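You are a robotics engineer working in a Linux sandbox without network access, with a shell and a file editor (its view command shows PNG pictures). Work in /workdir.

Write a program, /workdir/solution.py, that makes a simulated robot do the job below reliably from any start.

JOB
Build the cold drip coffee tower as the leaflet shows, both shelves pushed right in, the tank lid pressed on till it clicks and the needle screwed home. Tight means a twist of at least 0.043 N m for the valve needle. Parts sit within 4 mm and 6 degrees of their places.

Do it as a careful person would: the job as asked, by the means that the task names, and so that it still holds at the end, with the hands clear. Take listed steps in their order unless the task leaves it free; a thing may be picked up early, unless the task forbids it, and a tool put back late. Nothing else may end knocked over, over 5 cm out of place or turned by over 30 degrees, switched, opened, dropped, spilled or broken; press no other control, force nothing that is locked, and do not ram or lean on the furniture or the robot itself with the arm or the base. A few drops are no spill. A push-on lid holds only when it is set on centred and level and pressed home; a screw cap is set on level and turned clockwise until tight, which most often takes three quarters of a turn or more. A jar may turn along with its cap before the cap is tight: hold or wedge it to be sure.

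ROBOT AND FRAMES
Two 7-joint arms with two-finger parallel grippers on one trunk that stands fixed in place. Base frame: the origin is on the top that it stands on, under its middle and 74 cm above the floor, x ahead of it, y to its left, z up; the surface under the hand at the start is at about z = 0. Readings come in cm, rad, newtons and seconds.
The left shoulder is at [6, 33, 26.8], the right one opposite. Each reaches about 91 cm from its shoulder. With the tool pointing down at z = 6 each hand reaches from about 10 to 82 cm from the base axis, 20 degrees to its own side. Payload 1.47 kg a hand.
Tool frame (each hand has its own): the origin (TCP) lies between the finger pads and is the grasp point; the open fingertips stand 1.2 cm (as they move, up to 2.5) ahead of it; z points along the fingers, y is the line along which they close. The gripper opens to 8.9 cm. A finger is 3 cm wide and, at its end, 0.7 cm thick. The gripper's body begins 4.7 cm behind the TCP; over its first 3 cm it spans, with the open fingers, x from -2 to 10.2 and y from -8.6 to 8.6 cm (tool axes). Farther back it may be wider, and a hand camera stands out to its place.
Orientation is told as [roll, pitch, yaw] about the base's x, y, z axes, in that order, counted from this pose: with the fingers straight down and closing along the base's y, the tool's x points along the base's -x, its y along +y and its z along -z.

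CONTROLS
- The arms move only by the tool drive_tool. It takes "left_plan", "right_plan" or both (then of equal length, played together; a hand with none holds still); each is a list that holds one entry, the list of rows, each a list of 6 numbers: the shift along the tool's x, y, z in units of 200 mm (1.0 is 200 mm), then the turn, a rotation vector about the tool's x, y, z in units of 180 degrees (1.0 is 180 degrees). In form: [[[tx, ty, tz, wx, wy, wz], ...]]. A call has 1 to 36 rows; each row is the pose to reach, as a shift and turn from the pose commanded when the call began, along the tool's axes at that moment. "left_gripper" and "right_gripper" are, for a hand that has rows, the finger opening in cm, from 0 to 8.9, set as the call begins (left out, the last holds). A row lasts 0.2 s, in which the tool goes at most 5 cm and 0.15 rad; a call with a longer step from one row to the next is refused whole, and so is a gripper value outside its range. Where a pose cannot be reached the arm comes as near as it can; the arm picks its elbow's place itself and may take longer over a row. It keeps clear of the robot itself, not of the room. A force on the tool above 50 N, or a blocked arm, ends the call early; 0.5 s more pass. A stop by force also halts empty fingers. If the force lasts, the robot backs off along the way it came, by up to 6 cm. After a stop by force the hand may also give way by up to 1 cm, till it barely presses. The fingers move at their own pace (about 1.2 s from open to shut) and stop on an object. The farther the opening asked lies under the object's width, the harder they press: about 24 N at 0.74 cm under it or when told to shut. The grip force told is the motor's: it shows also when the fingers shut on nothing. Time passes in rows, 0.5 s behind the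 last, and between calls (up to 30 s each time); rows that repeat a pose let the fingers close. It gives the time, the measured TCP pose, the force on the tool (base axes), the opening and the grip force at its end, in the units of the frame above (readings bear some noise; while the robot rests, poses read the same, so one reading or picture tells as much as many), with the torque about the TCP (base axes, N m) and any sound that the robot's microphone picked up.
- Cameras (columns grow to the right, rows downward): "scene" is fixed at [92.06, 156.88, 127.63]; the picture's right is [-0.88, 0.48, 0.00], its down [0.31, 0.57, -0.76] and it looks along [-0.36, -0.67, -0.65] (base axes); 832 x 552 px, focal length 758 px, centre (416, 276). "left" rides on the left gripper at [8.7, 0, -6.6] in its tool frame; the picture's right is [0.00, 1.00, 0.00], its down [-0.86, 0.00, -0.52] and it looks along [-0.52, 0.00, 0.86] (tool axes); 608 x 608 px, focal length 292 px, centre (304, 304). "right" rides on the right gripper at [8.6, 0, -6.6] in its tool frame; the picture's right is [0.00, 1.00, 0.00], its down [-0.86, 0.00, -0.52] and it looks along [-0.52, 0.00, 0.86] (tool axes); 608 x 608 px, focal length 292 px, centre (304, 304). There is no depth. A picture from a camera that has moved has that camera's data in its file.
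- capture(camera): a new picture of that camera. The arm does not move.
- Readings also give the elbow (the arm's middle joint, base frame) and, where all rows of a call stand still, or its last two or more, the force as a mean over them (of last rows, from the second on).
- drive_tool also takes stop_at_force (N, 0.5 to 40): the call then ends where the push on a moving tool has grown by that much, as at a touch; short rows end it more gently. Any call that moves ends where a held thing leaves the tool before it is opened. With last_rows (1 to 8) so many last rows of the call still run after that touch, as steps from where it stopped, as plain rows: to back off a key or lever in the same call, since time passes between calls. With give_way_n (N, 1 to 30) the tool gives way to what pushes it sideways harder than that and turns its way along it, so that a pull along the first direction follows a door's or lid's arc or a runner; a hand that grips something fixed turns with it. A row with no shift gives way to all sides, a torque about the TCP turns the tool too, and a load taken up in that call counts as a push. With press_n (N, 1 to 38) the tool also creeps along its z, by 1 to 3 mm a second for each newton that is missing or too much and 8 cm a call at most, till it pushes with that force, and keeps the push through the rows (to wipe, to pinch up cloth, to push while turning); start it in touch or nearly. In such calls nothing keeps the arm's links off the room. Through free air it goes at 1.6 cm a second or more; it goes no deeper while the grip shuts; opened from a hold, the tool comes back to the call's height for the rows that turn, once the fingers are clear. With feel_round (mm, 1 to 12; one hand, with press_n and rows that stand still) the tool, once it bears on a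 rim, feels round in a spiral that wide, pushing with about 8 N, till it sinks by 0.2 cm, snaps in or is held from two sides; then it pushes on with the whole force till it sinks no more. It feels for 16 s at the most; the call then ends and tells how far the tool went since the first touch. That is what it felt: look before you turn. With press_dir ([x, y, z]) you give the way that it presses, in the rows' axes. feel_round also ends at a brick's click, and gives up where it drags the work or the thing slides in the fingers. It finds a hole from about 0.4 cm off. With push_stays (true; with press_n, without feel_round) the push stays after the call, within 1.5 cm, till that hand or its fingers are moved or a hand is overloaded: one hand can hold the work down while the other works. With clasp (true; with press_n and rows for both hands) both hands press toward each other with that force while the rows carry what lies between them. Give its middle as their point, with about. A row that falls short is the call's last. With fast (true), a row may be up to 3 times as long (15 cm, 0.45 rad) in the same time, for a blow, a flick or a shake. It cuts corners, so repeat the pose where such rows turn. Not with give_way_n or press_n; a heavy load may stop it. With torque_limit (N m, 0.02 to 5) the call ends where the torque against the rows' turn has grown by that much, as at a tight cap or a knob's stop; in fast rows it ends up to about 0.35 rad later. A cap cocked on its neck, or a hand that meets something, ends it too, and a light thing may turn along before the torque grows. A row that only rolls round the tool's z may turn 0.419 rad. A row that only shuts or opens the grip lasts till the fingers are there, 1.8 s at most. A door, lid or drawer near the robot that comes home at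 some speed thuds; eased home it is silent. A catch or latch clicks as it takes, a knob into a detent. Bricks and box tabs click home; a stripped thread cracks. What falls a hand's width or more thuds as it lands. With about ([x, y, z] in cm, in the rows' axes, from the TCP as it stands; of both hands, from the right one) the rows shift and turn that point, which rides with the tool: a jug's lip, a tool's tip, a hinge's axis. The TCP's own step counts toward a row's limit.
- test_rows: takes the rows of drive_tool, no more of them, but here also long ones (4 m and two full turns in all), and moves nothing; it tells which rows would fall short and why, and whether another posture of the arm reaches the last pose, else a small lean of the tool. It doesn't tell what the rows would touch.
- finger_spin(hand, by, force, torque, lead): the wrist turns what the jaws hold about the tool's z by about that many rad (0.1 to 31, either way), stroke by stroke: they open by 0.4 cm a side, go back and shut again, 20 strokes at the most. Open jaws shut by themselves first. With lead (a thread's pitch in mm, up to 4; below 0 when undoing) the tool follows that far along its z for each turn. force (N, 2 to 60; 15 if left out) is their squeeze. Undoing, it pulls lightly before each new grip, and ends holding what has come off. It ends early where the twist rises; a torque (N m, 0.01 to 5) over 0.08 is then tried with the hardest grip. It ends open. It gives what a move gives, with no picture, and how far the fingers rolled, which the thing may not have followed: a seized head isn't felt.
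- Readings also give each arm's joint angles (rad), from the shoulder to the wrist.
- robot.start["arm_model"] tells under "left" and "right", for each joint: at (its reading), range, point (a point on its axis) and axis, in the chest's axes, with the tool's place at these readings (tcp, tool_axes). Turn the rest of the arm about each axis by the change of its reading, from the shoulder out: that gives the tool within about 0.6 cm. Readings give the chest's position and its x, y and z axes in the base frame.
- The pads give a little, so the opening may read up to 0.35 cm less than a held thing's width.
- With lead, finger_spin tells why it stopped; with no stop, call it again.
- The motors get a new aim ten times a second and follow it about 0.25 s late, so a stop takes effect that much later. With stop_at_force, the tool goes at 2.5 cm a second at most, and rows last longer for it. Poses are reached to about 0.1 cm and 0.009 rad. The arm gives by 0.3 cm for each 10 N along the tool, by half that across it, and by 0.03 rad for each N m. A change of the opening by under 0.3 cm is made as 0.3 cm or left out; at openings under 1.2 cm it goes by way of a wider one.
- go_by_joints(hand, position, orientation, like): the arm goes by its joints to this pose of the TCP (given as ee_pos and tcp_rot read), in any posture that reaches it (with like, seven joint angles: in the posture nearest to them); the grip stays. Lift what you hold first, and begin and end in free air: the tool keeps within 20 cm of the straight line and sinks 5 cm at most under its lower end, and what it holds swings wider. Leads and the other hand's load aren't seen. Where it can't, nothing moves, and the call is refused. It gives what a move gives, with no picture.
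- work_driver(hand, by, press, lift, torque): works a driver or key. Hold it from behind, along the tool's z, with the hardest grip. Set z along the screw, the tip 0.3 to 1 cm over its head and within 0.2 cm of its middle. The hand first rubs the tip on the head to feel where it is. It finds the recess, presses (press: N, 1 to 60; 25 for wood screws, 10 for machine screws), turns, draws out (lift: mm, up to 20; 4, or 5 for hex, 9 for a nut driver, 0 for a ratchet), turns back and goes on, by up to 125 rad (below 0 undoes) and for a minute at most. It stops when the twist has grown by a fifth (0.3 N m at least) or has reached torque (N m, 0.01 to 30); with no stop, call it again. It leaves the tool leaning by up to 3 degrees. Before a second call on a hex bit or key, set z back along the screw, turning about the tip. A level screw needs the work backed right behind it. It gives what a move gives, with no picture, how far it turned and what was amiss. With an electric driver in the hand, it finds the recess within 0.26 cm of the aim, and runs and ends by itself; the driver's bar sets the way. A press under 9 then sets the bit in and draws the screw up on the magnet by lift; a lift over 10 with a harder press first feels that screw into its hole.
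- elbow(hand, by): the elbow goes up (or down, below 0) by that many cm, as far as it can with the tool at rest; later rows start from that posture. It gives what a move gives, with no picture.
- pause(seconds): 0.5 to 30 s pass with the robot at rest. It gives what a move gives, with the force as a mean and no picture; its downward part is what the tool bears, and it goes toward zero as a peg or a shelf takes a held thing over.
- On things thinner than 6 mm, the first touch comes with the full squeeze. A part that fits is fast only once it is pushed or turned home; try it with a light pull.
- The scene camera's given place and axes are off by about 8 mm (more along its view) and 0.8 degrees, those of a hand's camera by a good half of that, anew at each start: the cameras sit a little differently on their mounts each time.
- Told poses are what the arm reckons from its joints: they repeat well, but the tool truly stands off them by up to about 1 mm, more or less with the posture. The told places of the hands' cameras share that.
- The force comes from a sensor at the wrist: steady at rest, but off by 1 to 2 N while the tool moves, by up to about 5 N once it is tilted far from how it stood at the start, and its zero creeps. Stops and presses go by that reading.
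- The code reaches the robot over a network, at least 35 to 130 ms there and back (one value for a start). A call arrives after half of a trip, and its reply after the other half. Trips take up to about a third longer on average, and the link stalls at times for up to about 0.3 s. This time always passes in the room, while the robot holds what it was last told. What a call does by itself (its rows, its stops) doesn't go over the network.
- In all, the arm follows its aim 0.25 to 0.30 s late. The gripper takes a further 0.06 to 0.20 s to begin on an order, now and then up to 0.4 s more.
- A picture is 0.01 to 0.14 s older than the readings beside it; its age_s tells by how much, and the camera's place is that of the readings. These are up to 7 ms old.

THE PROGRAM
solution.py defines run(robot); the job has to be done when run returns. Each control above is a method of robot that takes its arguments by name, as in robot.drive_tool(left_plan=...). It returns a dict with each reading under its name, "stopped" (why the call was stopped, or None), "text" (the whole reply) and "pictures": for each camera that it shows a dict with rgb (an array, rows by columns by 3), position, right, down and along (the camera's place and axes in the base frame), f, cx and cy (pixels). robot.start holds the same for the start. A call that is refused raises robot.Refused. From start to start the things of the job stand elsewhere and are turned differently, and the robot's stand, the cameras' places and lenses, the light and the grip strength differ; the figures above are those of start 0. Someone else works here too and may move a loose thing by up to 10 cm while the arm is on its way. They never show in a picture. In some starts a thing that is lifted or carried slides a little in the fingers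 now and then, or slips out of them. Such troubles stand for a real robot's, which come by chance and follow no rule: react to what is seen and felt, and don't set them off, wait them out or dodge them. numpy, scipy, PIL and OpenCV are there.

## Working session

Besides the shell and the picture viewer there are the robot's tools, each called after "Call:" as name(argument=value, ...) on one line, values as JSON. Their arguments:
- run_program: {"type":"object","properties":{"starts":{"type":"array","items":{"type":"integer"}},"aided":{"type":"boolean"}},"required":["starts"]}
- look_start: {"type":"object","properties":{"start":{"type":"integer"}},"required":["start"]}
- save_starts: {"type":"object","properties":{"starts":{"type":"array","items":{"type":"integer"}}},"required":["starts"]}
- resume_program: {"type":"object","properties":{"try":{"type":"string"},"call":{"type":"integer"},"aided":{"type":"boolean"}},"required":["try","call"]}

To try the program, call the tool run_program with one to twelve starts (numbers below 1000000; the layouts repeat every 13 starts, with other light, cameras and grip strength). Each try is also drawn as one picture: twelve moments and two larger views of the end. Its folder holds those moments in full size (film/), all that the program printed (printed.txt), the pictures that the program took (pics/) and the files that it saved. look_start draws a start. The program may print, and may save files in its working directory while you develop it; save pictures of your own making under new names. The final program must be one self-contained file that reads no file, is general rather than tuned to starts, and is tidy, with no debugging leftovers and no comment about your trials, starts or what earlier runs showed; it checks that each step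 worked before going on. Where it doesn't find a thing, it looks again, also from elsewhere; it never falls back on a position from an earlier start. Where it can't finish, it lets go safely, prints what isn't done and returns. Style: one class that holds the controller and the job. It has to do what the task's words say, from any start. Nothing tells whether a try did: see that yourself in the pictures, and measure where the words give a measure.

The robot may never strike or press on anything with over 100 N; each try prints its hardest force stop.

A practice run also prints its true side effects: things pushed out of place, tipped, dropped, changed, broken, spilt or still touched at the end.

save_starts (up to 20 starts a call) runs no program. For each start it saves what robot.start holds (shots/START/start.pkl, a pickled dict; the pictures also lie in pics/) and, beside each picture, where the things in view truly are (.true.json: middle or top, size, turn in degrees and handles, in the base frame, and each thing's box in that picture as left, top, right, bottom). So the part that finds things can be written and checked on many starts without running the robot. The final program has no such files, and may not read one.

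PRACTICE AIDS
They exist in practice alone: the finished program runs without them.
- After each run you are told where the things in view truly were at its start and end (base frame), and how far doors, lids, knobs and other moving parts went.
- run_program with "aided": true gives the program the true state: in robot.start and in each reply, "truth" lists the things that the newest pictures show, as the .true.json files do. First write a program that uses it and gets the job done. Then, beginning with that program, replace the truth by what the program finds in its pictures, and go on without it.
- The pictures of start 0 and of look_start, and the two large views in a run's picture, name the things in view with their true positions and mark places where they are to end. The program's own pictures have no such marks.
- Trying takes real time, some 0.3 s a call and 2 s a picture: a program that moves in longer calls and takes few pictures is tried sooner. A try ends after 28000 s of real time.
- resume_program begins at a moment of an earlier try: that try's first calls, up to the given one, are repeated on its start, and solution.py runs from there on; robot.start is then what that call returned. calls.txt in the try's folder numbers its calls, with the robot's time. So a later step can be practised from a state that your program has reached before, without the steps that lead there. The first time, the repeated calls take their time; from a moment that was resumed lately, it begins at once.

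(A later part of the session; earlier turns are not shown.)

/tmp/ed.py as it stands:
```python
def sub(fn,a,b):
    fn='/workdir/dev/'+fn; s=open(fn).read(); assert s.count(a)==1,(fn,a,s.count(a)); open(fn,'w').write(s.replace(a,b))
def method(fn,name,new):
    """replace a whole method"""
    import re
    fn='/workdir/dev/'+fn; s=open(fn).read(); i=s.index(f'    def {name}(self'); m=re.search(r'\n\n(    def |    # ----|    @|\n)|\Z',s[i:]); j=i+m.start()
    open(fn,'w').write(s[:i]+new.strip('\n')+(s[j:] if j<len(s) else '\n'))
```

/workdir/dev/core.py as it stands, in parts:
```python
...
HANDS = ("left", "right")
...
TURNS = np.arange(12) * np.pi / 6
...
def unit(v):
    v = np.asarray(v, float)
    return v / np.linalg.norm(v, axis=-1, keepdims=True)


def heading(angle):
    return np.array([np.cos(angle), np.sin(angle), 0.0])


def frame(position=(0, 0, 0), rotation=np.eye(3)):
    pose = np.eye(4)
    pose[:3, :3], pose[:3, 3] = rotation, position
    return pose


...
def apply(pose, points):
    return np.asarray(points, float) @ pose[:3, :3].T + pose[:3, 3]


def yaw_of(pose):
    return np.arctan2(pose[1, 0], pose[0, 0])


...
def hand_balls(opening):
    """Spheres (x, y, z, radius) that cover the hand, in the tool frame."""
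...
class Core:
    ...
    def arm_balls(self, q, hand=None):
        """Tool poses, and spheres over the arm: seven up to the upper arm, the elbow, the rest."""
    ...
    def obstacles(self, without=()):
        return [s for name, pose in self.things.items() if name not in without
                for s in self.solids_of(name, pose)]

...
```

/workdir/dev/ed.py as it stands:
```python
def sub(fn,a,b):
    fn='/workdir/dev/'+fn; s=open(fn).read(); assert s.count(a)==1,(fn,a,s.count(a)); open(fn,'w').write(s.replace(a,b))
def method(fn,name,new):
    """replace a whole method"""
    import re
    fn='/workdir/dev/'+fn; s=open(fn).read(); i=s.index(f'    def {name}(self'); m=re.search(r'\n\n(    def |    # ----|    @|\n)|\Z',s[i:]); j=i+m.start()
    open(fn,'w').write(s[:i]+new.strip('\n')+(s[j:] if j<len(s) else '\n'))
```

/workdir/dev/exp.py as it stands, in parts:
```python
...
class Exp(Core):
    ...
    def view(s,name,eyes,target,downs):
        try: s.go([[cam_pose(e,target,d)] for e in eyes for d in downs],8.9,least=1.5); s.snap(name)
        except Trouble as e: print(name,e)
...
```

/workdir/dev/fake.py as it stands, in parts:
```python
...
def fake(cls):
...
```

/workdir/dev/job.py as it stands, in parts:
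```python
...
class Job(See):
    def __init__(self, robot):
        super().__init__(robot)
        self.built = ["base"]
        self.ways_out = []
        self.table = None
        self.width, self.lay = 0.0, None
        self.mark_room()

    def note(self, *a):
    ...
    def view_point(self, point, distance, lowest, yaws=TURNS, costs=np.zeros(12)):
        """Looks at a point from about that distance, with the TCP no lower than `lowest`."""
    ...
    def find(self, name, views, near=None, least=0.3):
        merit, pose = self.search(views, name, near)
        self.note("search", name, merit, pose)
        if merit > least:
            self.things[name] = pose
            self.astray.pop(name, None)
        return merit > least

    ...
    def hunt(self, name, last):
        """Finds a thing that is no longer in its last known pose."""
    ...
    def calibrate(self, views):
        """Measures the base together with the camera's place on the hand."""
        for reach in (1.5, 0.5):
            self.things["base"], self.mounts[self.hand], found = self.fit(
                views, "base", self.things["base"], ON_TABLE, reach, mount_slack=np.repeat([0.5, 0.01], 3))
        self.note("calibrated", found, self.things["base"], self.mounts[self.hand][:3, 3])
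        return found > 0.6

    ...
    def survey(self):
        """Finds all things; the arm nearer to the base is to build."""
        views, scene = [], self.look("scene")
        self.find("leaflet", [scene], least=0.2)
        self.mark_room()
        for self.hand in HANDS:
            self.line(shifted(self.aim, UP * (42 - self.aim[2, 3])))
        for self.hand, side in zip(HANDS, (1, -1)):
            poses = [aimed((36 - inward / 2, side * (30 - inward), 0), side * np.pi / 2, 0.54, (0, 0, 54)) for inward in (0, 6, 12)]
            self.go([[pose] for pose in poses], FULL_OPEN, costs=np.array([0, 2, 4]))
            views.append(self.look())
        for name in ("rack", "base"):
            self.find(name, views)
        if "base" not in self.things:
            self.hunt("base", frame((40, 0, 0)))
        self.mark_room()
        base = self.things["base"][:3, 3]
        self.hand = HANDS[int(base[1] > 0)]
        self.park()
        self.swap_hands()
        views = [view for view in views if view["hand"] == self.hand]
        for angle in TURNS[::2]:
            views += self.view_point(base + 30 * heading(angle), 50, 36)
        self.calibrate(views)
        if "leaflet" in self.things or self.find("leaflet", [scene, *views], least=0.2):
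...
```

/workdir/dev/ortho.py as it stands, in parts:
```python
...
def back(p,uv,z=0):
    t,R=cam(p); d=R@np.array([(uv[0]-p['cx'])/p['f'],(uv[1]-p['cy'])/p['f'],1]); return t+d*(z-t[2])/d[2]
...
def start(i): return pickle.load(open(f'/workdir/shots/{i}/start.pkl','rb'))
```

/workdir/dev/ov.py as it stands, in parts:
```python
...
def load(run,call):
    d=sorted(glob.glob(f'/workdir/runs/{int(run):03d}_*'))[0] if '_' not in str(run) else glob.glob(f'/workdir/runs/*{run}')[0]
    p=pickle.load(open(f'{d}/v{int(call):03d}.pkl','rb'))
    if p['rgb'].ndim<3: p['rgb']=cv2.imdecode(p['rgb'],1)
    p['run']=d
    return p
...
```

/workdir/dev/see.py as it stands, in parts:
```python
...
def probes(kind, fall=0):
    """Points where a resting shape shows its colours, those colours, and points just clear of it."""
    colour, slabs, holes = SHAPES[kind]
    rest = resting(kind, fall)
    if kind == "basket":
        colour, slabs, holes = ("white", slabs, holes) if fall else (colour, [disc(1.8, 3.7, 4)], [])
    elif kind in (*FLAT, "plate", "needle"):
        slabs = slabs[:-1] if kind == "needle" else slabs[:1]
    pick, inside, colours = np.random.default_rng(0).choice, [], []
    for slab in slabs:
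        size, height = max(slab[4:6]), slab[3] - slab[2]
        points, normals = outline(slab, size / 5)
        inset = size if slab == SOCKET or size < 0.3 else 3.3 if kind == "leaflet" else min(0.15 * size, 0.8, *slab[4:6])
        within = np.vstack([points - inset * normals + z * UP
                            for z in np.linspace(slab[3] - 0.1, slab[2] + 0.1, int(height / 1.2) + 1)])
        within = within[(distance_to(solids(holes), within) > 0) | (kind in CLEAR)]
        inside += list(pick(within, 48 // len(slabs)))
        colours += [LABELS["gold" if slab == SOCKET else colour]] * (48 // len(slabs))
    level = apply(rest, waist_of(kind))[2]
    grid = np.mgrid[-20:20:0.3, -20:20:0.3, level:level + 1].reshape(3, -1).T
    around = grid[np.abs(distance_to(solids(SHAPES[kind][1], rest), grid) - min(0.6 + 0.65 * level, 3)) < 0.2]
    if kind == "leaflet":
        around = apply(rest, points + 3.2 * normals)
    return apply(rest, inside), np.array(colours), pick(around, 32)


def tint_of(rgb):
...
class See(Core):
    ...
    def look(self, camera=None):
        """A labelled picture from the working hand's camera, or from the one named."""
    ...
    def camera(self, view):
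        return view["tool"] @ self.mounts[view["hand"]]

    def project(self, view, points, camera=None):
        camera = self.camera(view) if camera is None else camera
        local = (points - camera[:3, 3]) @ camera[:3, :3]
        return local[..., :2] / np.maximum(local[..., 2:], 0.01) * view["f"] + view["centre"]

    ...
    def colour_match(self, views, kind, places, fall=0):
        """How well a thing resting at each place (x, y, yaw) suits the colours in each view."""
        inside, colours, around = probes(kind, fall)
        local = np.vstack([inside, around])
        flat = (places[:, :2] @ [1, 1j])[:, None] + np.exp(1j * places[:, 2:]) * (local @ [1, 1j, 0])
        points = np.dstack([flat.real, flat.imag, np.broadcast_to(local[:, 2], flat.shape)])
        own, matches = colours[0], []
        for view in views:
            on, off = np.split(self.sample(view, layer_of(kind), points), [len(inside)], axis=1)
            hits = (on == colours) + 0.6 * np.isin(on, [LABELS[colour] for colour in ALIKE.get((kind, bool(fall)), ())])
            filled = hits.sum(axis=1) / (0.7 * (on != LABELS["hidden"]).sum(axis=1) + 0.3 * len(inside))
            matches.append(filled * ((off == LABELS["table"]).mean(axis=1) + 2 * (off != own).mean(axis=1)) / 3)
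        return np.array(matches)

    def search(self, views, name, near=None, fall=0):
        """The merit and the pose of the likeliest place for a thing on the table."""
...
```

```bash
cd /workdir; head -60 runs/059_start107/log.txt | cut -c1-260; sed -n 1,45p runs/059_start107/calls.txt | cut -c1-220
```

```text
#1 search leaflet 0.37 [-1.90 54.09 13.60 y-23.7 t59.6]
#13 search rack 0.46 [20.78 1.40 0.00 y69.5 t0.0]
#13 search base 0.92 [23.61 24.68 0.00 y-140.6 t0.0]
#28 GO off by 11.96 from [ 2.02 -0.69  0.42  2.05 -0.05  2.01  2.27] plan [ 2.6  -0.61  0.39  2.02 -0.06  1.99  2.36] got [ 2.13 -0.67  0.4   2.05 -0.04  2.    2.28] stopped (left hand): the arm was blocked (hand on something outside); the commanded pose is no
#28 !! go_by_joints the left wrist leant on something, up to 45 N / stops so far: 1 / stopped (left hand): the arm was blocked (hand on something outside); the commanded pose is now the measured one
#29 !! go_by_joints the left wrist leant on something, up to 6 N / stops so far: 1
#35 calibrated 0.90 [24.10 24.60 0.00 y-140.1 t0.0] [ 8.79 -0.32 -6.83]
#40 search leaflet 0.37 [5.80 64.08 13.60 y82.1 t59.6]
#40 search rack 0.76 [21.37 1.23 0.00 y68.8 t0.0]
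#40 search lower shelf 0.89 [34.83 -18.05 0.00 y163.5 t0.0]
#40 search upper shelf 0.84 [48.21 15.42 0.00 y7.9 t0.0]
#40 search carafe 0.60 [30.41 43.76 0.00 y0.0 t0.0]
#40 search collar 0.90 [40.30 56.15 0.00 y0.0 t0.0]
#40 search glass 0.49 [53.65 51.94 0.00 y0.0 t0.0]
#40 search basket 0.79 [25.12 54.37 0.00 y0.0 t0.0]
#40 search plate 0.89 [42.55 23.93 0.00 y0.0 t0.0]
#40 search nozzle 0.82 [40.37 64.54 0.00 y0.0 t0.0]
#40 search tank 0.68 [27.50 65.72 0.00 y0.0 t0.0]
#40 search lid 0.95 [55.09 64.85 0.00 y0.0 t0.0]
#40 search needle 0.58 [22.32 45.46 0.21 y62.8 t81.9]
#40 search ring 0.99 [46.97 40.38 0.00 y0.0 t0.0]
#40 site [39.1 29.1  0. ] ['plate']
#45 refit plate 0.81 [-0.07 -0.04  0.  ] [42.48 23.89 0.00 y0.0 t0.0]
#48 refit plate 0.54 [-0.02 -0.01  0.  ] [42.46 23.87 0.00 y0.0 t0.0]
#49 grip plate 1.28 27.6 [ 0.02 -0.    0.01]
#60 refit base 0.74 [0.1  0.06 0.  ] [24.20 24.66 0.00 y-140.0 t0.0]
#63 refit base 0.45 [ 0.   -0.04  0.  ] [24.20 24.61 0.00 y-140.1 t0.0]
#64 grip base 3.48 28.2 [ 0.04  0.05 -0.03]
#66 drag 0.12 0.30 [-1.7 -1.3 -6.9] False
#67 drag 0.25 0.26 [-4.4 -0.8 -3.2] False
#68 drag 0.38 0.30 [-2.1 -1.  -6.8] False
#69 drag 0.50 0.26 [-3.6 -2.3 -3.4] False
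#70 drag 0.62 0.29 [-3.5 -2.3 -3.5] False
#71 drag 0.75 0.32 [-4.7 -1.7 -2.4] False
#72 drag 0.88 0.38 [-3.9 -1.4 -2.4] False
#73 drag 1.00 0.43 [-6.2 -1.1  0.3] False
#76 refit base 0.67 [0.05 0.2  0.  ] [39.12 29.25 0.00 y-139.1 t0.0]
#90 search base 0.61 [39.12 29.15 0.00 y40.5 t0.0]
#90 calibrated 0.94 [39.10 29.12 0.00 y39.5 t0.0] [ 8.77 -0.2  -6.61]
#90 SAVED carafe 152.20
#95 refit carafe 0.92 [-0.02 -0.    0.  ] [30.39 43.76 0.00 y0.0 t0.0]
#98 refit carafe 0.76 [-0.03 -0.06  0.  ] [30.35 43.71 0.00 y0.0 t0.0]
#99 grip carafe 5.76 27.6 [0.01 0.02 0.01]
#105    TRUE carafe [36.9, 23.5] z[5.6, 12.8] y-84.0 t0
#105 hold carafe 0.73 [-0.   -0.03 -0.  ] [ 0.05 -0.02  0.  ]
#105 hold carafe 0.76 [ 0.08 -0.03 -0.03] [ 0.06 -0.7   0.  ]
#105 hold carafe 0.76 [ 0.08 -0.03 -0.03] [ 0.1  -0.69  0.  ]
#105 hold carafe 0.28 [ 0.14 -0.03  1.55] [ 0.15 -1.76  0.  ]
#105    belief [36.89 23.49 5.55 y-50.6 t0.2]
#105 refit base 0.87 [0.04 0.02 0.  ] [39.15 29.15 0.00 y39.5 t0.0]
#112 lowered (0, 0) 1.59 [ 0.   0.5 -0.9]
#115 lowered (1, 0) 1.59 [ 0.4  0.3 -1.1]
#118 lowered (-1, 0) 1.56 [ 0.   0.5 -1. ]
#121 lowered (0, 1) -0.03 [-0.1  0.3  0.3]
#125 refit carafe 0.92 [0.01 0.01 0.04] [39.15 29.15 0.86 y-50.5 t0.0]
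#125    TRUE carafe [39.0, 29.1] z[0.8, 8.0] y-84.0 t0
#125 SAVED ring 204.80
#128 refit ring 0.74 [-0.07 -0.04  0.  ] [46.90 40.34 0.00 y0.0 t0.0]
#131 refit ring 0.53 [-0.01  0.03  0.  ] [46.89 40.37 0.00 y0.0 t0.0]
#131 flipped 0.28
1 0.1 s capture
2 2.0 s drive_tool
3 3.7 s drive_tool
4 5.7 s go_by_joints
5 7.4 s go_by_joints
6 9.4 s go_by_joints
7 11.5 s go_by_joints
8 13.4 s go_by_joints
9 13.6 s capture
10 15.4 s go_by_joints
11 16.8 s go_by_joints
12 18.2 s go_by_joints
13 18.4 s capture
14 21.7 s go_by_joints
15 23.5 s go_by_joints
16 25.2 s go_by_joints
17 25.3 s capture
18 27.6 s go_by_joints
19 29.6 s go_by_joints
20 29.8 s capture
21 31.9 s go_by_joints
22 32.0 s capture
23 34.2 s go_by_joints
24 35.8 s go_by_joints
25 37.4 s go_by_joints
26 38.9 s go_by_joints
27 40.2 s go_by_joints
28 41.5 s go_by_joints
29 43.1 s go_by_joints
30 45.2 s go_by_joints
31 47.1 s go_by_joints
32 47.2 s capture
33 49.5 s go_by_joints
34 50.8 s go_by_joints
35 50.9 s capture
36 54.8 s go_by_joints
37 57.2 s go_by_joints
38 58.7 s go_by_joints
39 60.2 s go_by_joints
40 60.5 s capture
41 71.2 s drive_tool
42 73.7 s go_by_joints
43 76.0 s go_by_joints
44 78.4 s go_by_joints
45 78.5 s capture
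```

View /workdir/runs/059_start107/film.png

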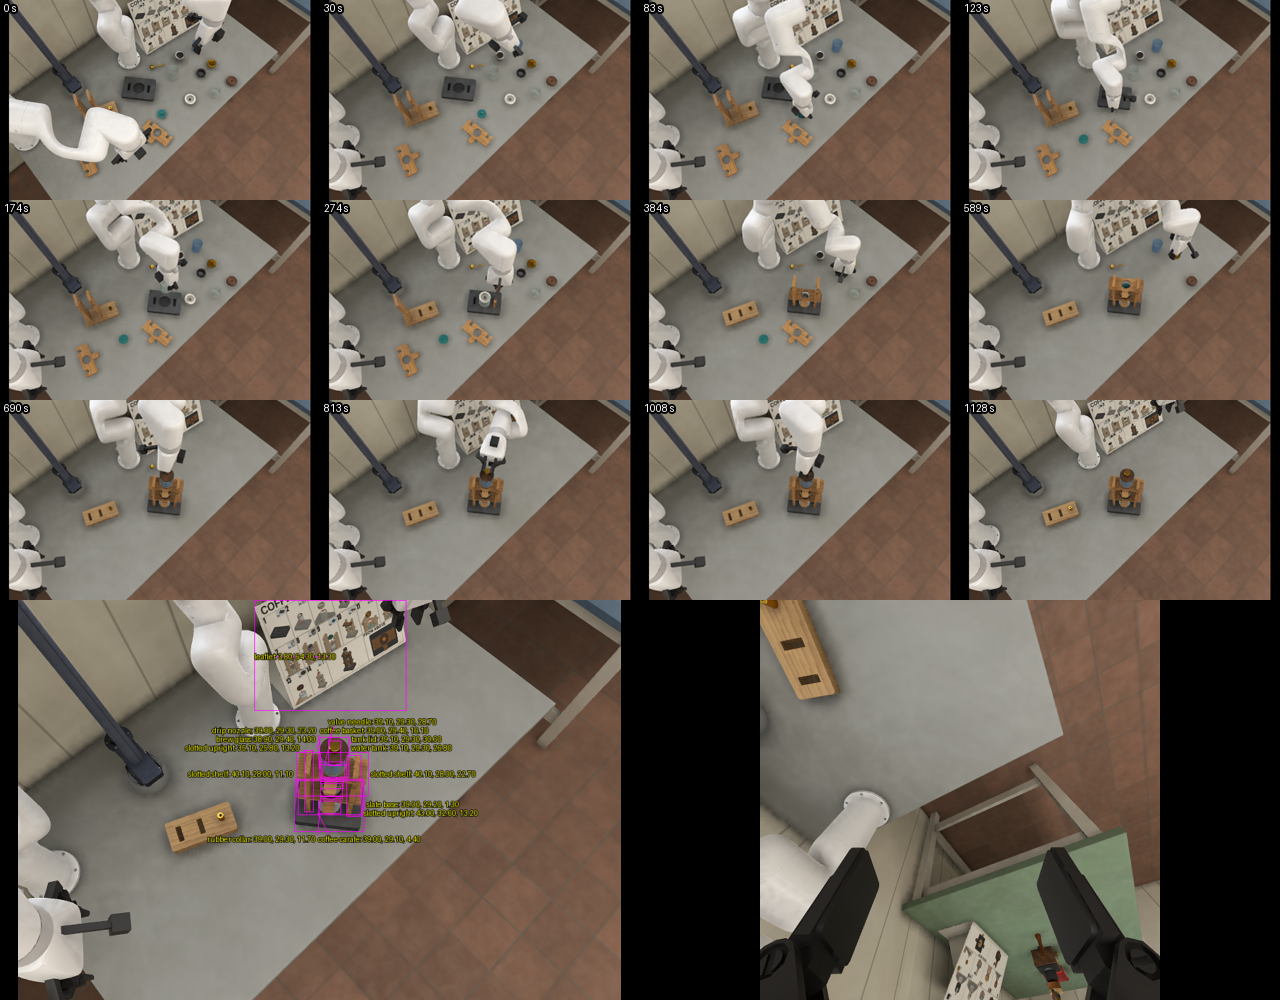

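```bash
cd /workdir; sed -n 284,298p dev/job.py; ls shots | tr '\n' ' '; cat dev/surv.py; cat dev/fake.py | head -80; grep -h "^#1 search leaflet" runs/0[3-5]*/log.txt | wc -l
```

```text
        views = [view for view in views if view["hand"] == self.hand]
        for angle in TURNS[::2]:
            views += self.view_point(base + 30 * heading(angle), 50, 36)
        self.calibrate(views)
        if "leaflet" in self.things or self.find("leaflet", [scene, *views], least=0.2):
            views += self.view_point(self.things["leaflet"][:3, 3], 50, 36)
            self.find("leaflet", [scene, *views], self.things["leaflet"][:3, 3])
            self.mark_room()
        for name in [name for name in ["rack", *LOOSE] if not self.find(name, views)]:
            self.hunt(name, frame(base))
        self.mark_room()
        feet = [pose[:3, 3] for pose in self.things.values()] + [chain["points"][0] for chain in self.chains.values()]
        self.table = ConvexHull(np.array(feet)[:, :2]).equations
        self.things["block"] = self.things.pop("rack")
        for name, x in zip(UPRIGHTS, RACK_SLOTS):
0 1 10 1000 11 12 13 14 15 16 17 18 19 2 20 21 22 23 24 25 26 3 32 4 45 5 5004 6 7 8 9 """offline check of the survey's searches on saved runs"""
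import sys,os; os.environ['OMP_NUM_THREADS']='1'; sys.path.insert(0,'/workdir/dev')
from ov import *
import re
from fake import LAY
def survey_views(run):
    d=f'/workdir/runs/{run}'; log=open(d+'/log.txt').read()
    n=int(re.search(r'#(\d+) search lower shelf',log).group(1))
    ps=[load(run,f[-7:-4]) for f in sorted(glob.glob(d+'/v*.pkl')) if int(f[-7:-4])<=n]
    s=Job(R()); vs=[]
    for p in ps:
        s,v=setup(p,s); v['rgb']=p['rgb']; v['truth']=p['truth']; vs.append(v)
    s.things={k:ps[-1]['things'][k] for k in ['base'] if k in ps[-1]['things']}
    return s,vs
def true_of(vs):
    out={}
    for v in vs:
        for t in v['truth'] or []:
            L=out.setdefault(t['name'].split()[-1],[])
            if not any(np.linalg.norm(np.subtract(t['centre'][:2],u['centre'][:2]))<1 for u in L): L.append(t)
    return out
RUNS=[os.path.basename(os.path.dirname(f)) for f in sorted(glob.glob('/workdir/runs/*/log.txt')) if 'search lower shelf' in open(f).read()[:3000] and int(os.path.basename(os.path.dirname(f))[:3])>=36]
if __name__=='__main__':
    print(RUNS)
    s,vs=survey_views(RUNS[-1]); T=true_of(vs)
    for k,L in T.items(): print(k,{a:b for a,b in L[0].items() if a not in('box','name')})
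"""Kinematic stand-in for the robot, with perfect perception."""
import pickle,time,copy,types
import job
from job import *
np.set_printoptions(precision=2,suppress=True,linewidth=200)
LAY=pickle.load(open('/workdir/dev/layouts.pkl','rb'))
LAY[2]['leaflet']=standing((8.5,65.6,0),np.radians(84))@AT_REST['leaflet']
for L in LAY.values() if isinstance(LAY,dict) else LAY: L['leaflet']=standing(L['leaflet'][:3,3]*[1,1,0],yaw_of(L['leaflet']))@frame((0,-2.12,0))@AT_REST['leaflet']; L['lower shelf']=L.pop('first shelf'); L['upper shelf']=L.pop('second shelf')
class Robot:
    class Refused(Exception): pass
    def __init__(r,st):
        r.start=pickle.load(open(f'/workdir/shots/{st}/start.pkl','rb')); r.k=Core(r); r.log=[]; r.w={h:8.9 for h in HANDS}; r.width=None; r.dist=0
        r.q={h:np.array(r.start[h+'_joint angles']) for h in HANDS}; r.T={h:r.k.measured(h) for h in HANDS}
        for h in HANDS:
            lo,hi=np.transpose(r.start['arm_model'][h]['range']); r.k.chains[h].update(low=lo-.1,high=hi+.1)
    def reply(r,text='',stopped=None):
        o=dict(text=text,stopped=stopped,heard='snap')
        for h in HANDS:
            T=r.T[h]; o.update({h+'_ee_pos':T[:3,3].copy(),h+'_tcp_rot':Rotation.from_matrix(T[:3,:3]@TOOL_DOWN).as_euler('xyz'),h+'_joint angles':r.q[h].copy(),h+'_opening':r.w[h],h+'_ft_force':np.zeros(3),h+'_torque':np.array([0,0,.1*(r.w[h]<3)]),h+'_gripper_force':9})
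        return o
    def go_by_joints(r,hand,position,orientation,like):
        r.dist+=np.abs(like-r.q[hand]).max(); r.log+=[(hand,q) for q in np.linspace(r.q[hand],like,8)]
        r.q[hand]=np.array(like); r.T[hand]=frame(position,Rotation.from_euler('xyz',orientation).as_matrix()@TOOL_DOWN); return r.reply()
    def drive_tool(r,**a):
        for h in HANDS:
            if h+'_plan' not in a: continue
            T0=r.T[h]; r.k.hand=h
            if h+'_gripper' in a: r.w[h]=max(a[h+'_gripper'],r.width or 0) if a[h+'_gripper']<r.w[h] else a[h+'_gripper']
            for row in np.array(a[h+'_plan'][0]):
                G=T0@frame(row[:3]*20,Rotation.from_rotvec(row[3:]*np.pi).as_matrix())
                q,ok=r.k.inverse(G[None],r.q[h][None],6)
                if not ok[0] or np.abs(q[0]-r.q[h]).max()>1.5: return r.reply('short by')
                r.q[h]=q[0]; r.T[h]=G; r.log.append((h,q[0]))
        return r.reply()
def fake(cls):
    class Fake(cls):
        def __init__(s,st,true=None):
            cls.__init__(s,Robot(st)); s.true=copy.deepcopy(true or LAY[st%13]); s.looks=[]
        def grip(s,w):
            s.robot.width=None if w>s.robot.w[s.hand] else job.GRIPS[kind_of(s.now)][0] if w==0 and s.picking else None
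            return cls.grip(s,w)
        picking=False
        def grasp(s,name,*a,**k):
            s.now=name; s.picking=True
            try:
                g=cls.grasp(s,name,*a,**k)
                if name=='base' or (g[2,2]>-.99 and name in SEATS and name!='needle'): print('   grasp',name,g[:3,3],g[2,0].round(2))
                return g
            finally: s.picking=False
        def drag_base(s,spot): s.now='drag'; print('   drag',s.things['base'][:2,3],spot[:2],s.reach_to(spot).round()); cls.drag_base(s,spot); s.true['base']=s.things['base']
        def set_down(s,*b): print('   set down',s.held,s.hand); cls.set_down(s,*b)
        def travel(s,way):
            if way[0][5]*way[-1][5]<0: s.odd=s.odd+[s.now.replace(' ','')[:7]+'*'*bool(s.held)+'+-'[int(way[-1][5]<0)]]
            return cls.travel(s,way)
        odd=[]
        def view_point(s,*a):
            n,s.now=s.now,''; v=cls.view_point(s,*a); s.now=n; s.nov+=not v; return v
        nov=0
        def choose(s,routes,opening,near=(),costs=0.,least=.3):
            try: return cls.choose(s,routes,opening,near,costs,least)
            except RuntimeError:
                if s.now!='':
                    R=np.array(routes); g=s.hand_gap(R.reshape(-1,4,4),opening,near).reshape(R.shape[:2]); i=g.min(1).argmax()
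                    sh=s.chains[s.hand]['points'][0]; out=[]
                    for P in R[i]:
                        q,c=s.postures(np.tile(P,(200,1,1,1)),s.guesses(np.tile(P,(200,1,1))),opening); out.append(f"r{np.linalg.norm(P[:2,3]-sh[:2]):.0f}z{P[2,3]:.0f}:{c.min():.1f}({(c<50).sum()})")
                    print('   FAIL',s.now,s.held,'handgap',g[i],*out)
                raise
        def screw_needle(s): s.now='needle'; s.picking=True; cls.screw_needle(s); s.picking=False
        seen=()
        def shelf_is_in(s,name): s.now='push'; cls.shelf_is_in(s,name); r=name in s.seen; s.seen=s.seen+(name,); return r
        def choose_front(s): s.now='front'; cls.choose_front(s)
        def look(s,c=None): s.looks.append((s.hand,s.measured())); return dict(hand=s.hand,tool=s.measured())
        def search(s,views,name,near=None,fall=0): return (0.,None) if fall else (1.,s.true[name] if name in s.true else s.things[name])
        def fit(s,views,name,pose,*a,**k): return pose,s.mounts[s.hand],1.
    return Fake
75
```

Call:
save_starts(starts=[105,106,107,108,109,111,112,113,114,115,116,117,118,119,94,81,68,55,42,29])

```text
shots/105: start.pkl, pics/000_scene.true.json, pics/000_right.true.json, pics/000_left.true.json
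shots/106: start.pkl, pics/000_scene.true.json, pics/000_right.true.json, pics/000_left.true.json
shots/107: start.pkl, pics/000_scene.true.json, pics/000_right.true.json, pics/000_left.true.json
shots/108: start.pkl, pics/000_scene.true.json, pics/000_right.true.json, pics/000_left.true.json
shots/109: start.pkl, pics/000_scene.true.json, pics/000_right.true.json, pics/000_left.true.json
shots/111: start.pkl, pics/000_scene.true.json, pics/000_right.true.json, pics/000_left.true.json
shots/112: start.pkl, pics/000_scene.true.json, pics/000_right.true.json, pics/000_left.true.json
shots/113: start.pkl, pics/000_scene.true.json, pics/000_right.true.json, pics/000_left.true.json
shots/114: start.pkl, pics/000_scene.true.json, pics/000_right.true.json, pics/000_left.true.json
shots/115: start.pkl, pics/000_scene.true.json, pics/000_right.true.json, pics/000_left.true.json
shots/116: start.pkl, pics/000_scene.true.json, pics/000_right.true.json, pics/000_left.true.json
shots/117: start.pkl, pics/000_scene.true.json, pics/000_right.true.json, pics/000_left.true.json
shots/118: start.pkl, pics/000_scene.true.json, pics/000_right.true.json, pics/000_left.true.json
shots/119: start.pkl, pics/000_scene.true.json, pics/000_right.true.json, pics/000_left.true.json
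shots/94: start.pkl, pics/000_scene.true.json, pics/000_right.true.json, pics/000_left.true.json
shots/81: start.pkl, pics/000_scene.true.json, pics/000_right.true.json, pics/000_left.true.json
shots/68: start.pkl, pics/000_scene.true.json, pics/000_right.true.json, pics/000_left.true.json
shots/55: start.pkl, pics/000_scene.true.json, pics/000_right.true.json, pics/000_left.true.json
shots/42: start.pkl, pics/000_scene.true.json, pics/000_right.true.json, pics/000_left.true.json
shots/29: start.pkl, pics/000_scene.true.json, pics/000_right.true.json, pics/000_left.true.json
```

```bash
cd /workdir; cat > dev/leaf.py <<'EOF'
import sys,os,json,glob,pickle; os.environ['OMP_NUM_THREADS']='1'; sys.path.insert(0,'/workdir/dev')
from job import *
class R:
    class Refused(Exception): pass
    def __init__(r,st): r.start=pickle.load(open(f'/workdir/shots/{st}/start.pkl','rb'))
    def capture(r,camera): return dict(r.start)
def truth(st):
    for c in ('scene','left','right'):
        j=json.load(open(f'/workdir/shots/{st}/pics/000_{c}.true.json'))
        j=j if isinstance(j,list) else j.get('things',j)
        for t in j:
            if t['name']=='leaflet': return t
if __name__=='__main__':
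  for st in sorted(map(int,os.listdir('/workdir/shots')),key=lambda s:(s%13,s)):
    s=Job(R(st)); v=s.look('scene'); m,p=s.search([v],'leaflet'); t=truth(st)
    eye=s.camera(v)[:3,3]
    if p is None: print(st%13,st,'none',t and (t['centre'],t['yaw'])); continue
    print(st%13,st,f"m{m:.2f} at {p[0,3]:.0f},{p[1,3]:.0f} y{np.degrees(yaw_of(p)):.0f} face {p[:3,2]@unit(eye-p[:3,3]):.2f} | true",t and (t['centre'][:2],t['yaw']), 'BAD' if t and (np.linalg.norm(p[:2,3]-t['centre'][:2])>6 or np.cos(yaw_of(p)-np.radians(t['yaw']))<.98) else '')
EOF
python3 dev/leaf.py
```

```text
0 0 m0.45 at 10,66 y94 face 0.80 | true None 
0 13 m0.48 at 9,61 y99 face 0.68 | true None 
0 26 m0.41 at 8,66 y95 face 0.84 | true None 
0 117 m0.45 at 9,64 y91 face 0.88 | true None 
1 1 m0.58 at 11,66 y90 face 0.85 | true None 
1 14 m0.61 at 14,65 y91 face 0.84 | true None 
1 105 m0.30 at 17,63 y76 face 0.86 | true None 
1 118 m0.52 at 10,66 y90 face 0.86 | true None 
2 2 m0.39 at 12,61 y86 face 0.90 | true None 
2 15 m0.53 at 13,66 y87 face 0.87 | true None 
2 106 m0.36 at 13,65 y86 face 0.86 | true None 
2 119 m0.54 at 16,63 y84 face 0.93 | true None 
3 3 m0.51 at 8,63 y83 face 0.84 | true None 
3 16 m0.37 at 4,63 y84 face 0.86 | true None 
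3 29 m0.35 at 4,65 y85 face 0.85 | true None 
3 42 m0.52 at 6,64 y83 face 0.86 | true None 
3 55 m0.65 at 6,62 y84 face 0.97 | true None 
3 68 m0.65 at 6,64 y84 face 0.90 | true None 
3 81 m0.25 at 19,59 y-126 face -0.06 | true None 
3 94 m0.18 at 11,64 y-96 face 0.06 | true None 
3 107 m0.29 at -2,55 y-23 face 0.55 | true None 
4 4 m0.45 at 41,61 y36 face 0.79 | true ([38.9, 64.6], 34.0) 
4 17 m0.52 at 40,64 y34 face 0.84 | true None 
4 108 m0.64 at 38,61 y35 face 0.89 | true ([38.9, 64.6], 34.0) 
5 5 m0.63 at 45,62 y43 face 0.87 | true ([43.2, 63.6], 43.0) 
5 18 m0.39 at 44,64 y45 face 0.87 | true ([43.2, 63.6], 43.0) 
5 109 m0.59 at 44,61 y44 face 0.85 | true ([43.2, 63.6], 43.0) 
6 6 m0.25 at 42,-49 y-40 face 0.97 | true None 
6 19 m0.33 at 47,-45 y-99 face 0.73 | true None 
6 32 m0.37 at 50,-44 y-96 face 0.68 | true None 
6 45 m0.54 at 54,-41 y-96 face 0.80 | true None 
7 7 m0.43 at 32,59 y51 face 0.87 | true ([28.6, 59.7], 42.0) 
7 20 m0.51 at 29,60 y43 face 0.88 | true ([28.6, 59.7], 42.0) 
7 111 m0.45 at 30,58 y41 face 0.86 | true ([28.6, 59.7], 42.0) 
8 8 m0.70 at 34,56 y44 face 0.88 | true ([33.9, 58.3], 44.0) 
8 21 m0.67 at 35,57 y45 face 0.85 | true ([33.8, 58.3], 44.0) 
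8 112 m0.36 at 37,54 y48 face 0.87 | true ([33.8, 58.3], 44.0) 
9 9 m0.42 at 10,65 y85 face 0.88 | true ([4.8, 66.0], 93.0) 
9 22 m0.70 at 7,67 y92 face 0.94 | true None 
9 113 m0.56 at 9,63 y93 face 0.87 | true None 
10 10 m0.64 at 5,58 y87 face 0.85 | true None 
10 23 m0.30 at 7,59 y80 face 0.89 | true None 
10 114 m0.68 at 6,62 y88 face 0.95 | true None 
11 11 m0.35 at 26,60 y49 face 0.85 | true ([24.4, 65.1], 55.0) 
11 24 m0.61 at 29,64 y55 face 0.83 | true ([24.4, 65.1], 55.0) 
11 115 m0.28 at 22,64 y49 face 0.87 | true None 
12 12 m0.57 at 32,55 y58 face 0.88 | true ([29.4, 56.6], 58.0) 
12 25 m0.45 at 30,55 y58 face 0.92 | true ([29.4, 56.6], 58.0) 
12 116 m0.59 at 32,57 y59 face 0.89 | true ([29.4, 56.6], 58.0) 
12 1000 m0.45 at 32,58 y60 face 0.86 | true ([29.4, 56.6], 58.0) 
12 5004 m0.48 at 29,56 y56 face 0.85 | true ([29.4, 56.6], 58.0) 
```

```bash
cd /workdir; cat > /tmp/lv.py <<'EOF'
import sys; sys.path.insert(0,'/workdir/dev')
from leaf import *
ims=[]
for st in map(int,sys.argv[1:]):
    s=Job(R(st)); v=s.look('scene'); im=v['rgb'].copy(); m,p=s.search([v],'leaflet')
    im[v['print']==LABELS['paper']]//=np.array([1,2,2],np.uint8); im[v['print']==LABELS['hidden']]//=np.array([2,2,1],np.uint8)
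    if p is not None:
        c=s.project(v,apply(p,[(21,14.85,0),(-21,14.85,0),(-21,-14.85,0),(21,-14.85,0)])).astype(np.int32); cv2.polylines(im,[c],True,(0,255,0),2)
    ims.append(cv2.resize(im,None,fx=.75,fy=.75,interpolation=cv2.INTER_AREA))
cv2.imwrite('/tmp/lv.png',np.vstack([np.hstack(ims[i:i+2]) for i in range(0,len(ims),2)])[...,::-1])
EOF
python3 /tmp/lv.py 81 94 107 6
```

```text
(no output)
```

View /tmp/lv.png

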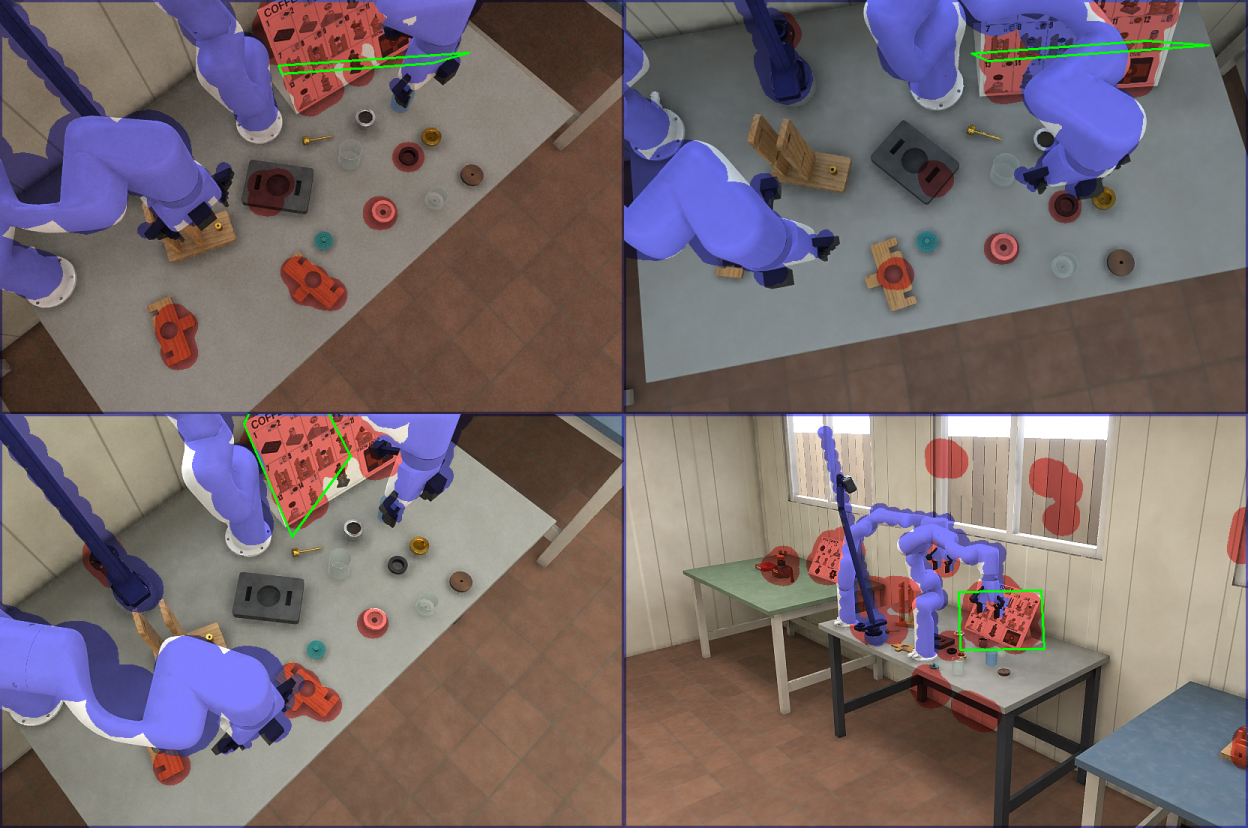

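```bash
cd /workdir; cat > /tmp/e.py <<'EOF'
import sys; sys.path.insert(0,'/workdir/dev')
from ed import *
method('core.py','mark_room','''
    def mark_room(self, oriented=True):
        """The walls are not measured, so the elbows keep to the hull of places that are surely free.

        Once the leaflet has been seen from close by, the hand may go farther out, but not toward its back.
        """
        spots = [chain["points"][0] + 11 * heading(a) for chain in self.chains.values() for a in TURNS]
        spots += [s[:3] + corner * s[12:15] @ s[3:12].reshape(3, 3).T for s in self.obstacles([] if oriented else ["leaflet"])
                  for corner in np.array([(1, 1, 0), (1, -1, 0), (-1, 1, 0), (-1, -1, 0)])]
        spots += [self.robot.start[f"{hand}_ee_pos"] for hand in HANDS] + [(36, 38, 0), (36, -38, 0)]
        spots = np.array(spots)[:, :2]
        sides = ConvexHull(spots).equations
        backs = [heading(yaw_of(self.things["leaflet"]) + np.pi / 2 + skew)[:2]
                 for skew in (-0.2, 0, 0.2) if oriented and "leaflet" in self.things]
        self.room = np.vstack([sides, *[(*back, -max(spots @ back)) for back in backs]])
        self.leeway = np.repeat([11, 4.5], [len(sides), len(backs)])
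        if not oriented:
            self.leeway = np.where(sides[:, 0] > 0.1, 11, 4.5)
''')
sub('job.py','''        self.width, self.lay = 0.0, None
        self.mark_room()
''','''        self.width, self.lay = 0.0, None
        self.mark_room(oriented=False)
''')
sub('job.py','''        views, scene = [], self.look("scene")
        self.find("leaflet", [scene], least=0.2)
        self.mark_room()
''','''        views, scenes = [], [self.look("scene")]
        self.find("leaflet", scenes, least=0.2)
''')
sub('job.py','''            self.hunt("base", frame((40, 0, 0)))
        self.mark_room()
''','''            self.hunt("base", frame((40, 0, 0)))
        self.mark_room(oriented=False)
''')
sub('job.py','''        views = [view for view in views if view["hand"] == self.hand]
        for angle in TURNS[::2]:
            views += self.view_point(base + 30 * heading(angle), 50, 36)
        self.calibrate(views)
        if "leaflet" in self.things or self.find("leaflet", [scene, *views], least=0.2):
            views += self.view_point(self.things["leaflet"][:3, 3], 50, 36)
            self.find("leaflet", [scene, *views], self.things["leaflet"][:3, 3])
            self.mark_room()
''','''        views, scenes = [view for view in views if view["hand"] == self.hand], scenes + [self.look("scene")]
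        if self.find("leaflet", scenes + views, least=0.15):
            views += self.view_point(self.things["leaflet"][:3, 3], 50, 36)
        self.mark_room(oriented=self.find("leaflet", scenes + views, least=0.2))
        for angle in TURNS[::2]:
            views += self.view_point(base + 30 * heading(angle), 50, 36)
        self.calibrate(views)
        self.find("leaflet", scenes + views, least=0.2)
        self.mark_room()
''')
sub('see.py','''            matches.append(filled *''','''            if kind == "leaflet":
                # Its print shows from the front only.
                toward = (self.camera(view)[:3, 3] - points.mean(axis=1)) @ [[1, 0], [1j, 0], [0, 1]]
                filled *= (0.86j * toward[:, 0] * np.exp(-1j * places[:, 2]) + 0.5 * toward[:, 1]).real > 0.4 * np.linalg.norm(toward, axis=1)
            matches.append(filled *''')
EOF
python3 /tmp/e.py; cat dev/k.py; python3 - <<'EOF'
import pickle,os
for st in sorted(map(int,os.listdir('/workdir/shots')),key=lambda s:(s%13,s)):
    d=pickle.load(open(f'/workdir/shots/{st}/start.pkl','rb')); print(st%13,st,[round(x) for x in d['left_ee_pos']],[round(x) for x in d['right_ee_pos']],end=' | ')
EOF
```

```text
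import sys,os; sys.path.insert(0,'/workdir/dev'); os.environ['OMP_NUM_THREADS']='1'
from fake import *
import traceback
F=fake(Job)
for st in map(int,sys.argv[1:]):
    s=F(st); t=time.time(); s.now=''
    try:
        s.build()
        print(st,'ok',len(s.looks),'missed views',s.nov,f'{time.time()-t:.0f}s dist {s.robot.dist:.0f}',*s.odd,flush=True)
    except RuntimeError as e: print(st,'FAILED',s.now,s.held,e,[f.name for f in traceback.extract_tb(e.__traceback__)[2:]],flush=True)
0 0 [33, 49, 40] [39, 4, 32] | 0 13 [44, 50, 32] [38, 7, 37] | 0 26 [37, 50, 37] [32, 4, 37] | 0 117 [38, 45, 39] [46, 1, 30] | 1 1 [39, 42, 39] [38, 8, 35] | 1 14 [43, 46, 29] [38, 7, 31] | 1 105 [37, 46, 30] [39, 5, 33] | 1 118 [39, 51, 32] [39, 5, 32] | 2 2 [32, 43, 37] [39, 5, 32] | 2 15 [36, 55, 35] [39, 5, 32] | 2 106 [31, 38, 39] [39, 6, 30] | 2 119 [42, 46, 30] [39, 6, 29] | 3 3 [31, 48, 39] [39, 0, 39] | 3 16 [37, 43, 30] [32, 4, 39] | 3 29 [38, 43, 39] [38, 8, 38] | 3 42 [33, 48, 40] [39, 3, 30] | 3 55 [35, 45, 37] [39, 6, 36] | 3 68 [33, 50, 40] [46, 1, 32] | 3 81 [37, 54, 33] [32, 3, 38] | 3 94 [41, 49, 31] [46, 2, 34] | 3 107 [40, 50, 34] [52, 0, 29] | 4 4 [43, 48, 37] [39, 5, 35] | 4 17 [34, 38, 38] [46, 4, 34] | 4 108 [40, 47, 31] [39, 7, 31] | 5 5 [34, 51, 35] [39, 5, 32] | 5 18 [41, 49, 31] [32, 5, 38] | 5 109 [35, 43, 38] [38, 8, 38] | 6 6 [46, -3, 32] [7, -73, 32] | 6 19 [39, -6, 33] [7, -73, 29] | 6 32 [39, -3, 31] [7, -73, 29] | 6 45 [39, -2, 36] [7, -73, 40] | 7 7 [35, 37, 40] [39, 4, 32] | 7 20 [17, 60, 38] [46, -1, 39] | 7 111 [40, 42, 33] [32, 3, 38] | 8 8 [38, 44, 34] [46, 1, 33] | 8 21 [41, 49, 31] [46, 3, 34] | 8 112 [46, 48, 30] [50, 2, 33] | 9 9 [36, 52, 37] [46, 0, 29] | 9 22 [42, 49, 31] [46, 1, 29] | 9 113 [44, 47, 30] [46, 3, 30] | 10 10 [34, 43, 38] [45, 9, 30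] | 10 23 [39, 42, 30] [32, 4, 39] | 10 114 [43, 49, 34] [39, 7, 33] | 11 11 [37, 49, 36] [46, 2, 34] | 11 24 [36, 52, 40] [46, 1, 31] | 11 115 [43, 51, 38] [39, 4, 35] | 12 12 [34, 40, 38] [39, 5, 33] | 12 25 [39, 51, 37] [46, 0, 32] | 12 116 [36, 43, 39] [46, -2, 32] | 12 1000 [34, 36, 37] [46, 1, 37] | 12 5004 [41, 49, 31] [46, 2, 36] | 
```

```bash
cd /workdir; cat > /tmp/e.py <<'EOF'
import sys; sys.path.insert(0,'/workdir/dev')
from ed import *
sub('core.py','''        self.leeway = np.repeat([11, 4.5], [len(sides), len(backs)])
        if not oriented:
            self.leeway = np.where(sides[:, 0] > 0.1, 11, 4.5)
''','''        self.leeway = np.r_[np.where(oriented | (sides[:, 0] > 0.1), 11, 4.5), np.full(len(backs), 4.5)]
''')
sub('core.py','''        Once the leaflet has been seen from close by, the hand may go farther out, but not toward its back.
''','''        The hand may go farther out ahead and, once the leaflet has been seen from close by, on all sides but its back.
''')
sub('see.py','''                toward = (self.camera(view)[:3, 3] - points.mean(axis=1)) @ [[1, 0], [1j, 0], [0, 1]]
                filled *= (0.86j * toward[:, 0] * np.exp(-1j * places[:, 2]) + 0.5 * toward[:, 1]).real > 0.4 * np.linalg.norm(toward, axis=1)
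''','''                fronts = unit(np.c_[np.sin(places[:, 2]), -np.cos(places[:, 2]), np.full(len(places), 0.59)])
                filled *= (fronts * unit(self.camera(view)[:3, 3] - points.mean(axis=1))).sum(axis=1) > 0.4
''')
EOF
python3 /tmp/e.py; python3 dev/leaf.py | grep -E "^(3|6) |BAD|none"
cat > dev/k2.py <<'EOF'
import sys,os; sys.path.insert(0,'/workdir/dev'); os.environ['OMP_NUM_THREADS']='1'
from fake import *
import traceback
F=fake(Job)
for st in map(int,sys.argv[1:]):
    s=F(st); t=time.time(); s.now=''
    try:
        s.survey()
        L=s.true['leaflet']; back=heading(yaw_of(L)+np.pi/2); worst=-99
        for h,q in s.robot.log:
            P,B=s.arm_balls(q,h); hb=hand_balls(8.9); B=np.vstack([B[0,7:],np.c_[apply(P[0],hb[:,:3]),hb[:,3]]]); worst=max(worst,((B[:,:3]-L[:3,3])@back+B[:,3]).max())
        print(st%13,st,'ok',len(s.looks),'missed',s.nov,f'{time.time()-t:.0f}s dist {s.robot.dist:.0f} behind leaflet {worst:.0f}',*s.odd,flush=True)
    except RuntimeError as e: print(st,'FAILED',s.now,s.held,e,[f.name for f in traceback.extract_tb(e.__traceback__)[2:]],flush=True)
EOF
(python3 dev/k2.py 0 13 26 117 1 14 105 118 2 15 106 119 3 16 29 42 55 68 81 94 107 4 17 108 5 > /tmp/a.txt &  python3 dev/k2.py 18 109 6 19 32 45 7 20 111 8 21 112 9 22 113 10 23 114 11 24 115 12 25 116 1000 5004 > /tmp/b.txt; wait); cat /tmp/a.txt /tmp/b.txt
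```

```text
3 3 m0.50 at 9,63 y83 face 0.84 | true None 
3 16 m0.37 at 4,63 y83 face 0.86 | true None 
3 29 m0.51 at 4,66 y83 face 0.85 | true None 
3 42 m0.52 at 6,64 y83 face 0.86 | true None 
3 55 m0.65 at 6,62 y84 face 0.97 | true None 
3 68 m0.65 at 6,64 y84 face 0.90 | true None 
3 81 m0.29 at 9,62 y88 face 0.77 | true None 
3 94 m0.13 at 8,66 y94 face 0.77 | true None 
3 107 m0.33 at -2,54 y-24 face 0.53 | true None 
6 6 m0.26 at 43,-48 y-35 face 0.95 | true None 
6 19 m0.57 at 50,-42 y-95 face 0.77 | true None 
6 32 m0.40 at 48,-46 y-96 face 0.68 | true None 
6 45 m0.54 at 54,-41 y-96 face 0.80 | true None 
0 0 ok 10 missed 1 4s dist 21 behind leaflet 27
0 13 ok 10 missed 1 3s dist 14 behind leaflet 28
0 26 ok 10 missed 1 3s dist 20 behind leaflet 27
0 117 ok 10 missed 1 2s dist 22 behind leaflet 28
1 1 ok 11 missed 0 2s dist 20 behind leaflet 22
1 14 ok 11 missed 0 2s dist 20 behind leaflet 22
1 105 ok 11 missed 0 6s dist 27 behind leaflet 21 - +
1 118 ok 11 missed 0 2s dist 22 behind leaflet 22
2 2 ok 11 missed 0 3s dist 23 behind leaflet 18
2 15 ok 11 missed 0 5s dist 22 behind leaflet 17
2 106 ok 11 missed 0 3s dist 24 behind leaflet 18
2 119 ok 11 missed 0 3s dist 24 behind leaflet 17
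3 3 ok 10 missed 1 5s dist 20 behind leaflet 13
3 16 ok 10 missed 1 3s dist 22 behind leaflet 13
3 29 ok 11 missed 0 3s dist 22 behind leaflet 13
3 42 ok 10 missed 1 3s dist 19 behind leaflet 13
3 55 ok 10 missed 1 4s dist 19 behind leaflet 13
3 68 ok 10 missed 1 3s dist 21 behind leaflet 13
3 81 ok 11 missed 0 5s dist 26 behind leaflet 14
3 94 ok 10 missed 1 2s dist 20 behind leaflet 12
3 107 ok 10 missed 1 2s dist 18 behind leaflet 11
4 4 ok 11 missed 0 2s dist 21 behind leaflet 11
4 17 ok 11 missed 0 2s dist 23 behind leaflet 11
4 108 ok 11 missed 0 2s dist 21 behind leaflet 11
5 5 ok 11 missed 0 5s dist 21 behind leaflet 21 - +
5 18 ok 11 missed 0 4s dist 23 behind leaflet 21 - +
5 109 ok 11 missed 0 3s dist 22 behind leaflet 21
6 6 ok 11 missed 0 3s dist 19 behind leaflet 2
6 19 ok 11 missed 0 5s dist 25 behind leaflet 10 - +
6 32 ok 11 missed 0 5s dist 24 behind leaflet 10 - +
6 45 ok 11 missed 0 5s dist 25 behind leaflet 10 - +
7 7 ok 11 missed 0 2s dist 22 behind leaflet 13
7 20 ok 11 missed 0 2s dist 18 behind leaflet 18
7 111 ok 11 missed 0 2s dist 22 behind leaflet 13
8 8 ok 11 missed 0 2s dist 20 behind leaflet 18
8 21 ok 11 missed 0 2s dist 19 behind leaflet 18
8 112 ok 11 missed 0 2s dist 19 behind leaflet 18
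9 9 ok 10 missed 1 12s dist 29 behind leaflet 22 - +
9 22 ok 10 missed 1 3s dist 20 behind leaflet 22
9 113 ok 10 missed 1 2s dist 20 behind leaflet 22
10 10 ok 11 missed 0 5s dist 28 behind leaflet 13
10 23 ok 11 missed 0 4s dist 27 behind leaflet 13
10 114 ok 11 missed 0 2s dist 23 behind leaflet 12
11 11 ok 11 missed 0 2s dist 23 behind leaflet 15
11 24 ok 11 missed 0 2s dist 22 behind leaflet 15
11 115 ok 11 missed 0 2s dist 23 behind leaflet 15
12 12 ok 11 missed 0 2s dist 23 behind leaflet 24
12 25 ok 11 missed 0 2s dist 20 behind leaflet 25
12 116 ok 11 missed 0 2s dist 20 behind leaflet 25
12 1000 ok 11 missed 0 2s dist 22 behind leaflet 24
12 5004 ok 11 missed 0 2s dist 20 behind leaflet 25
```

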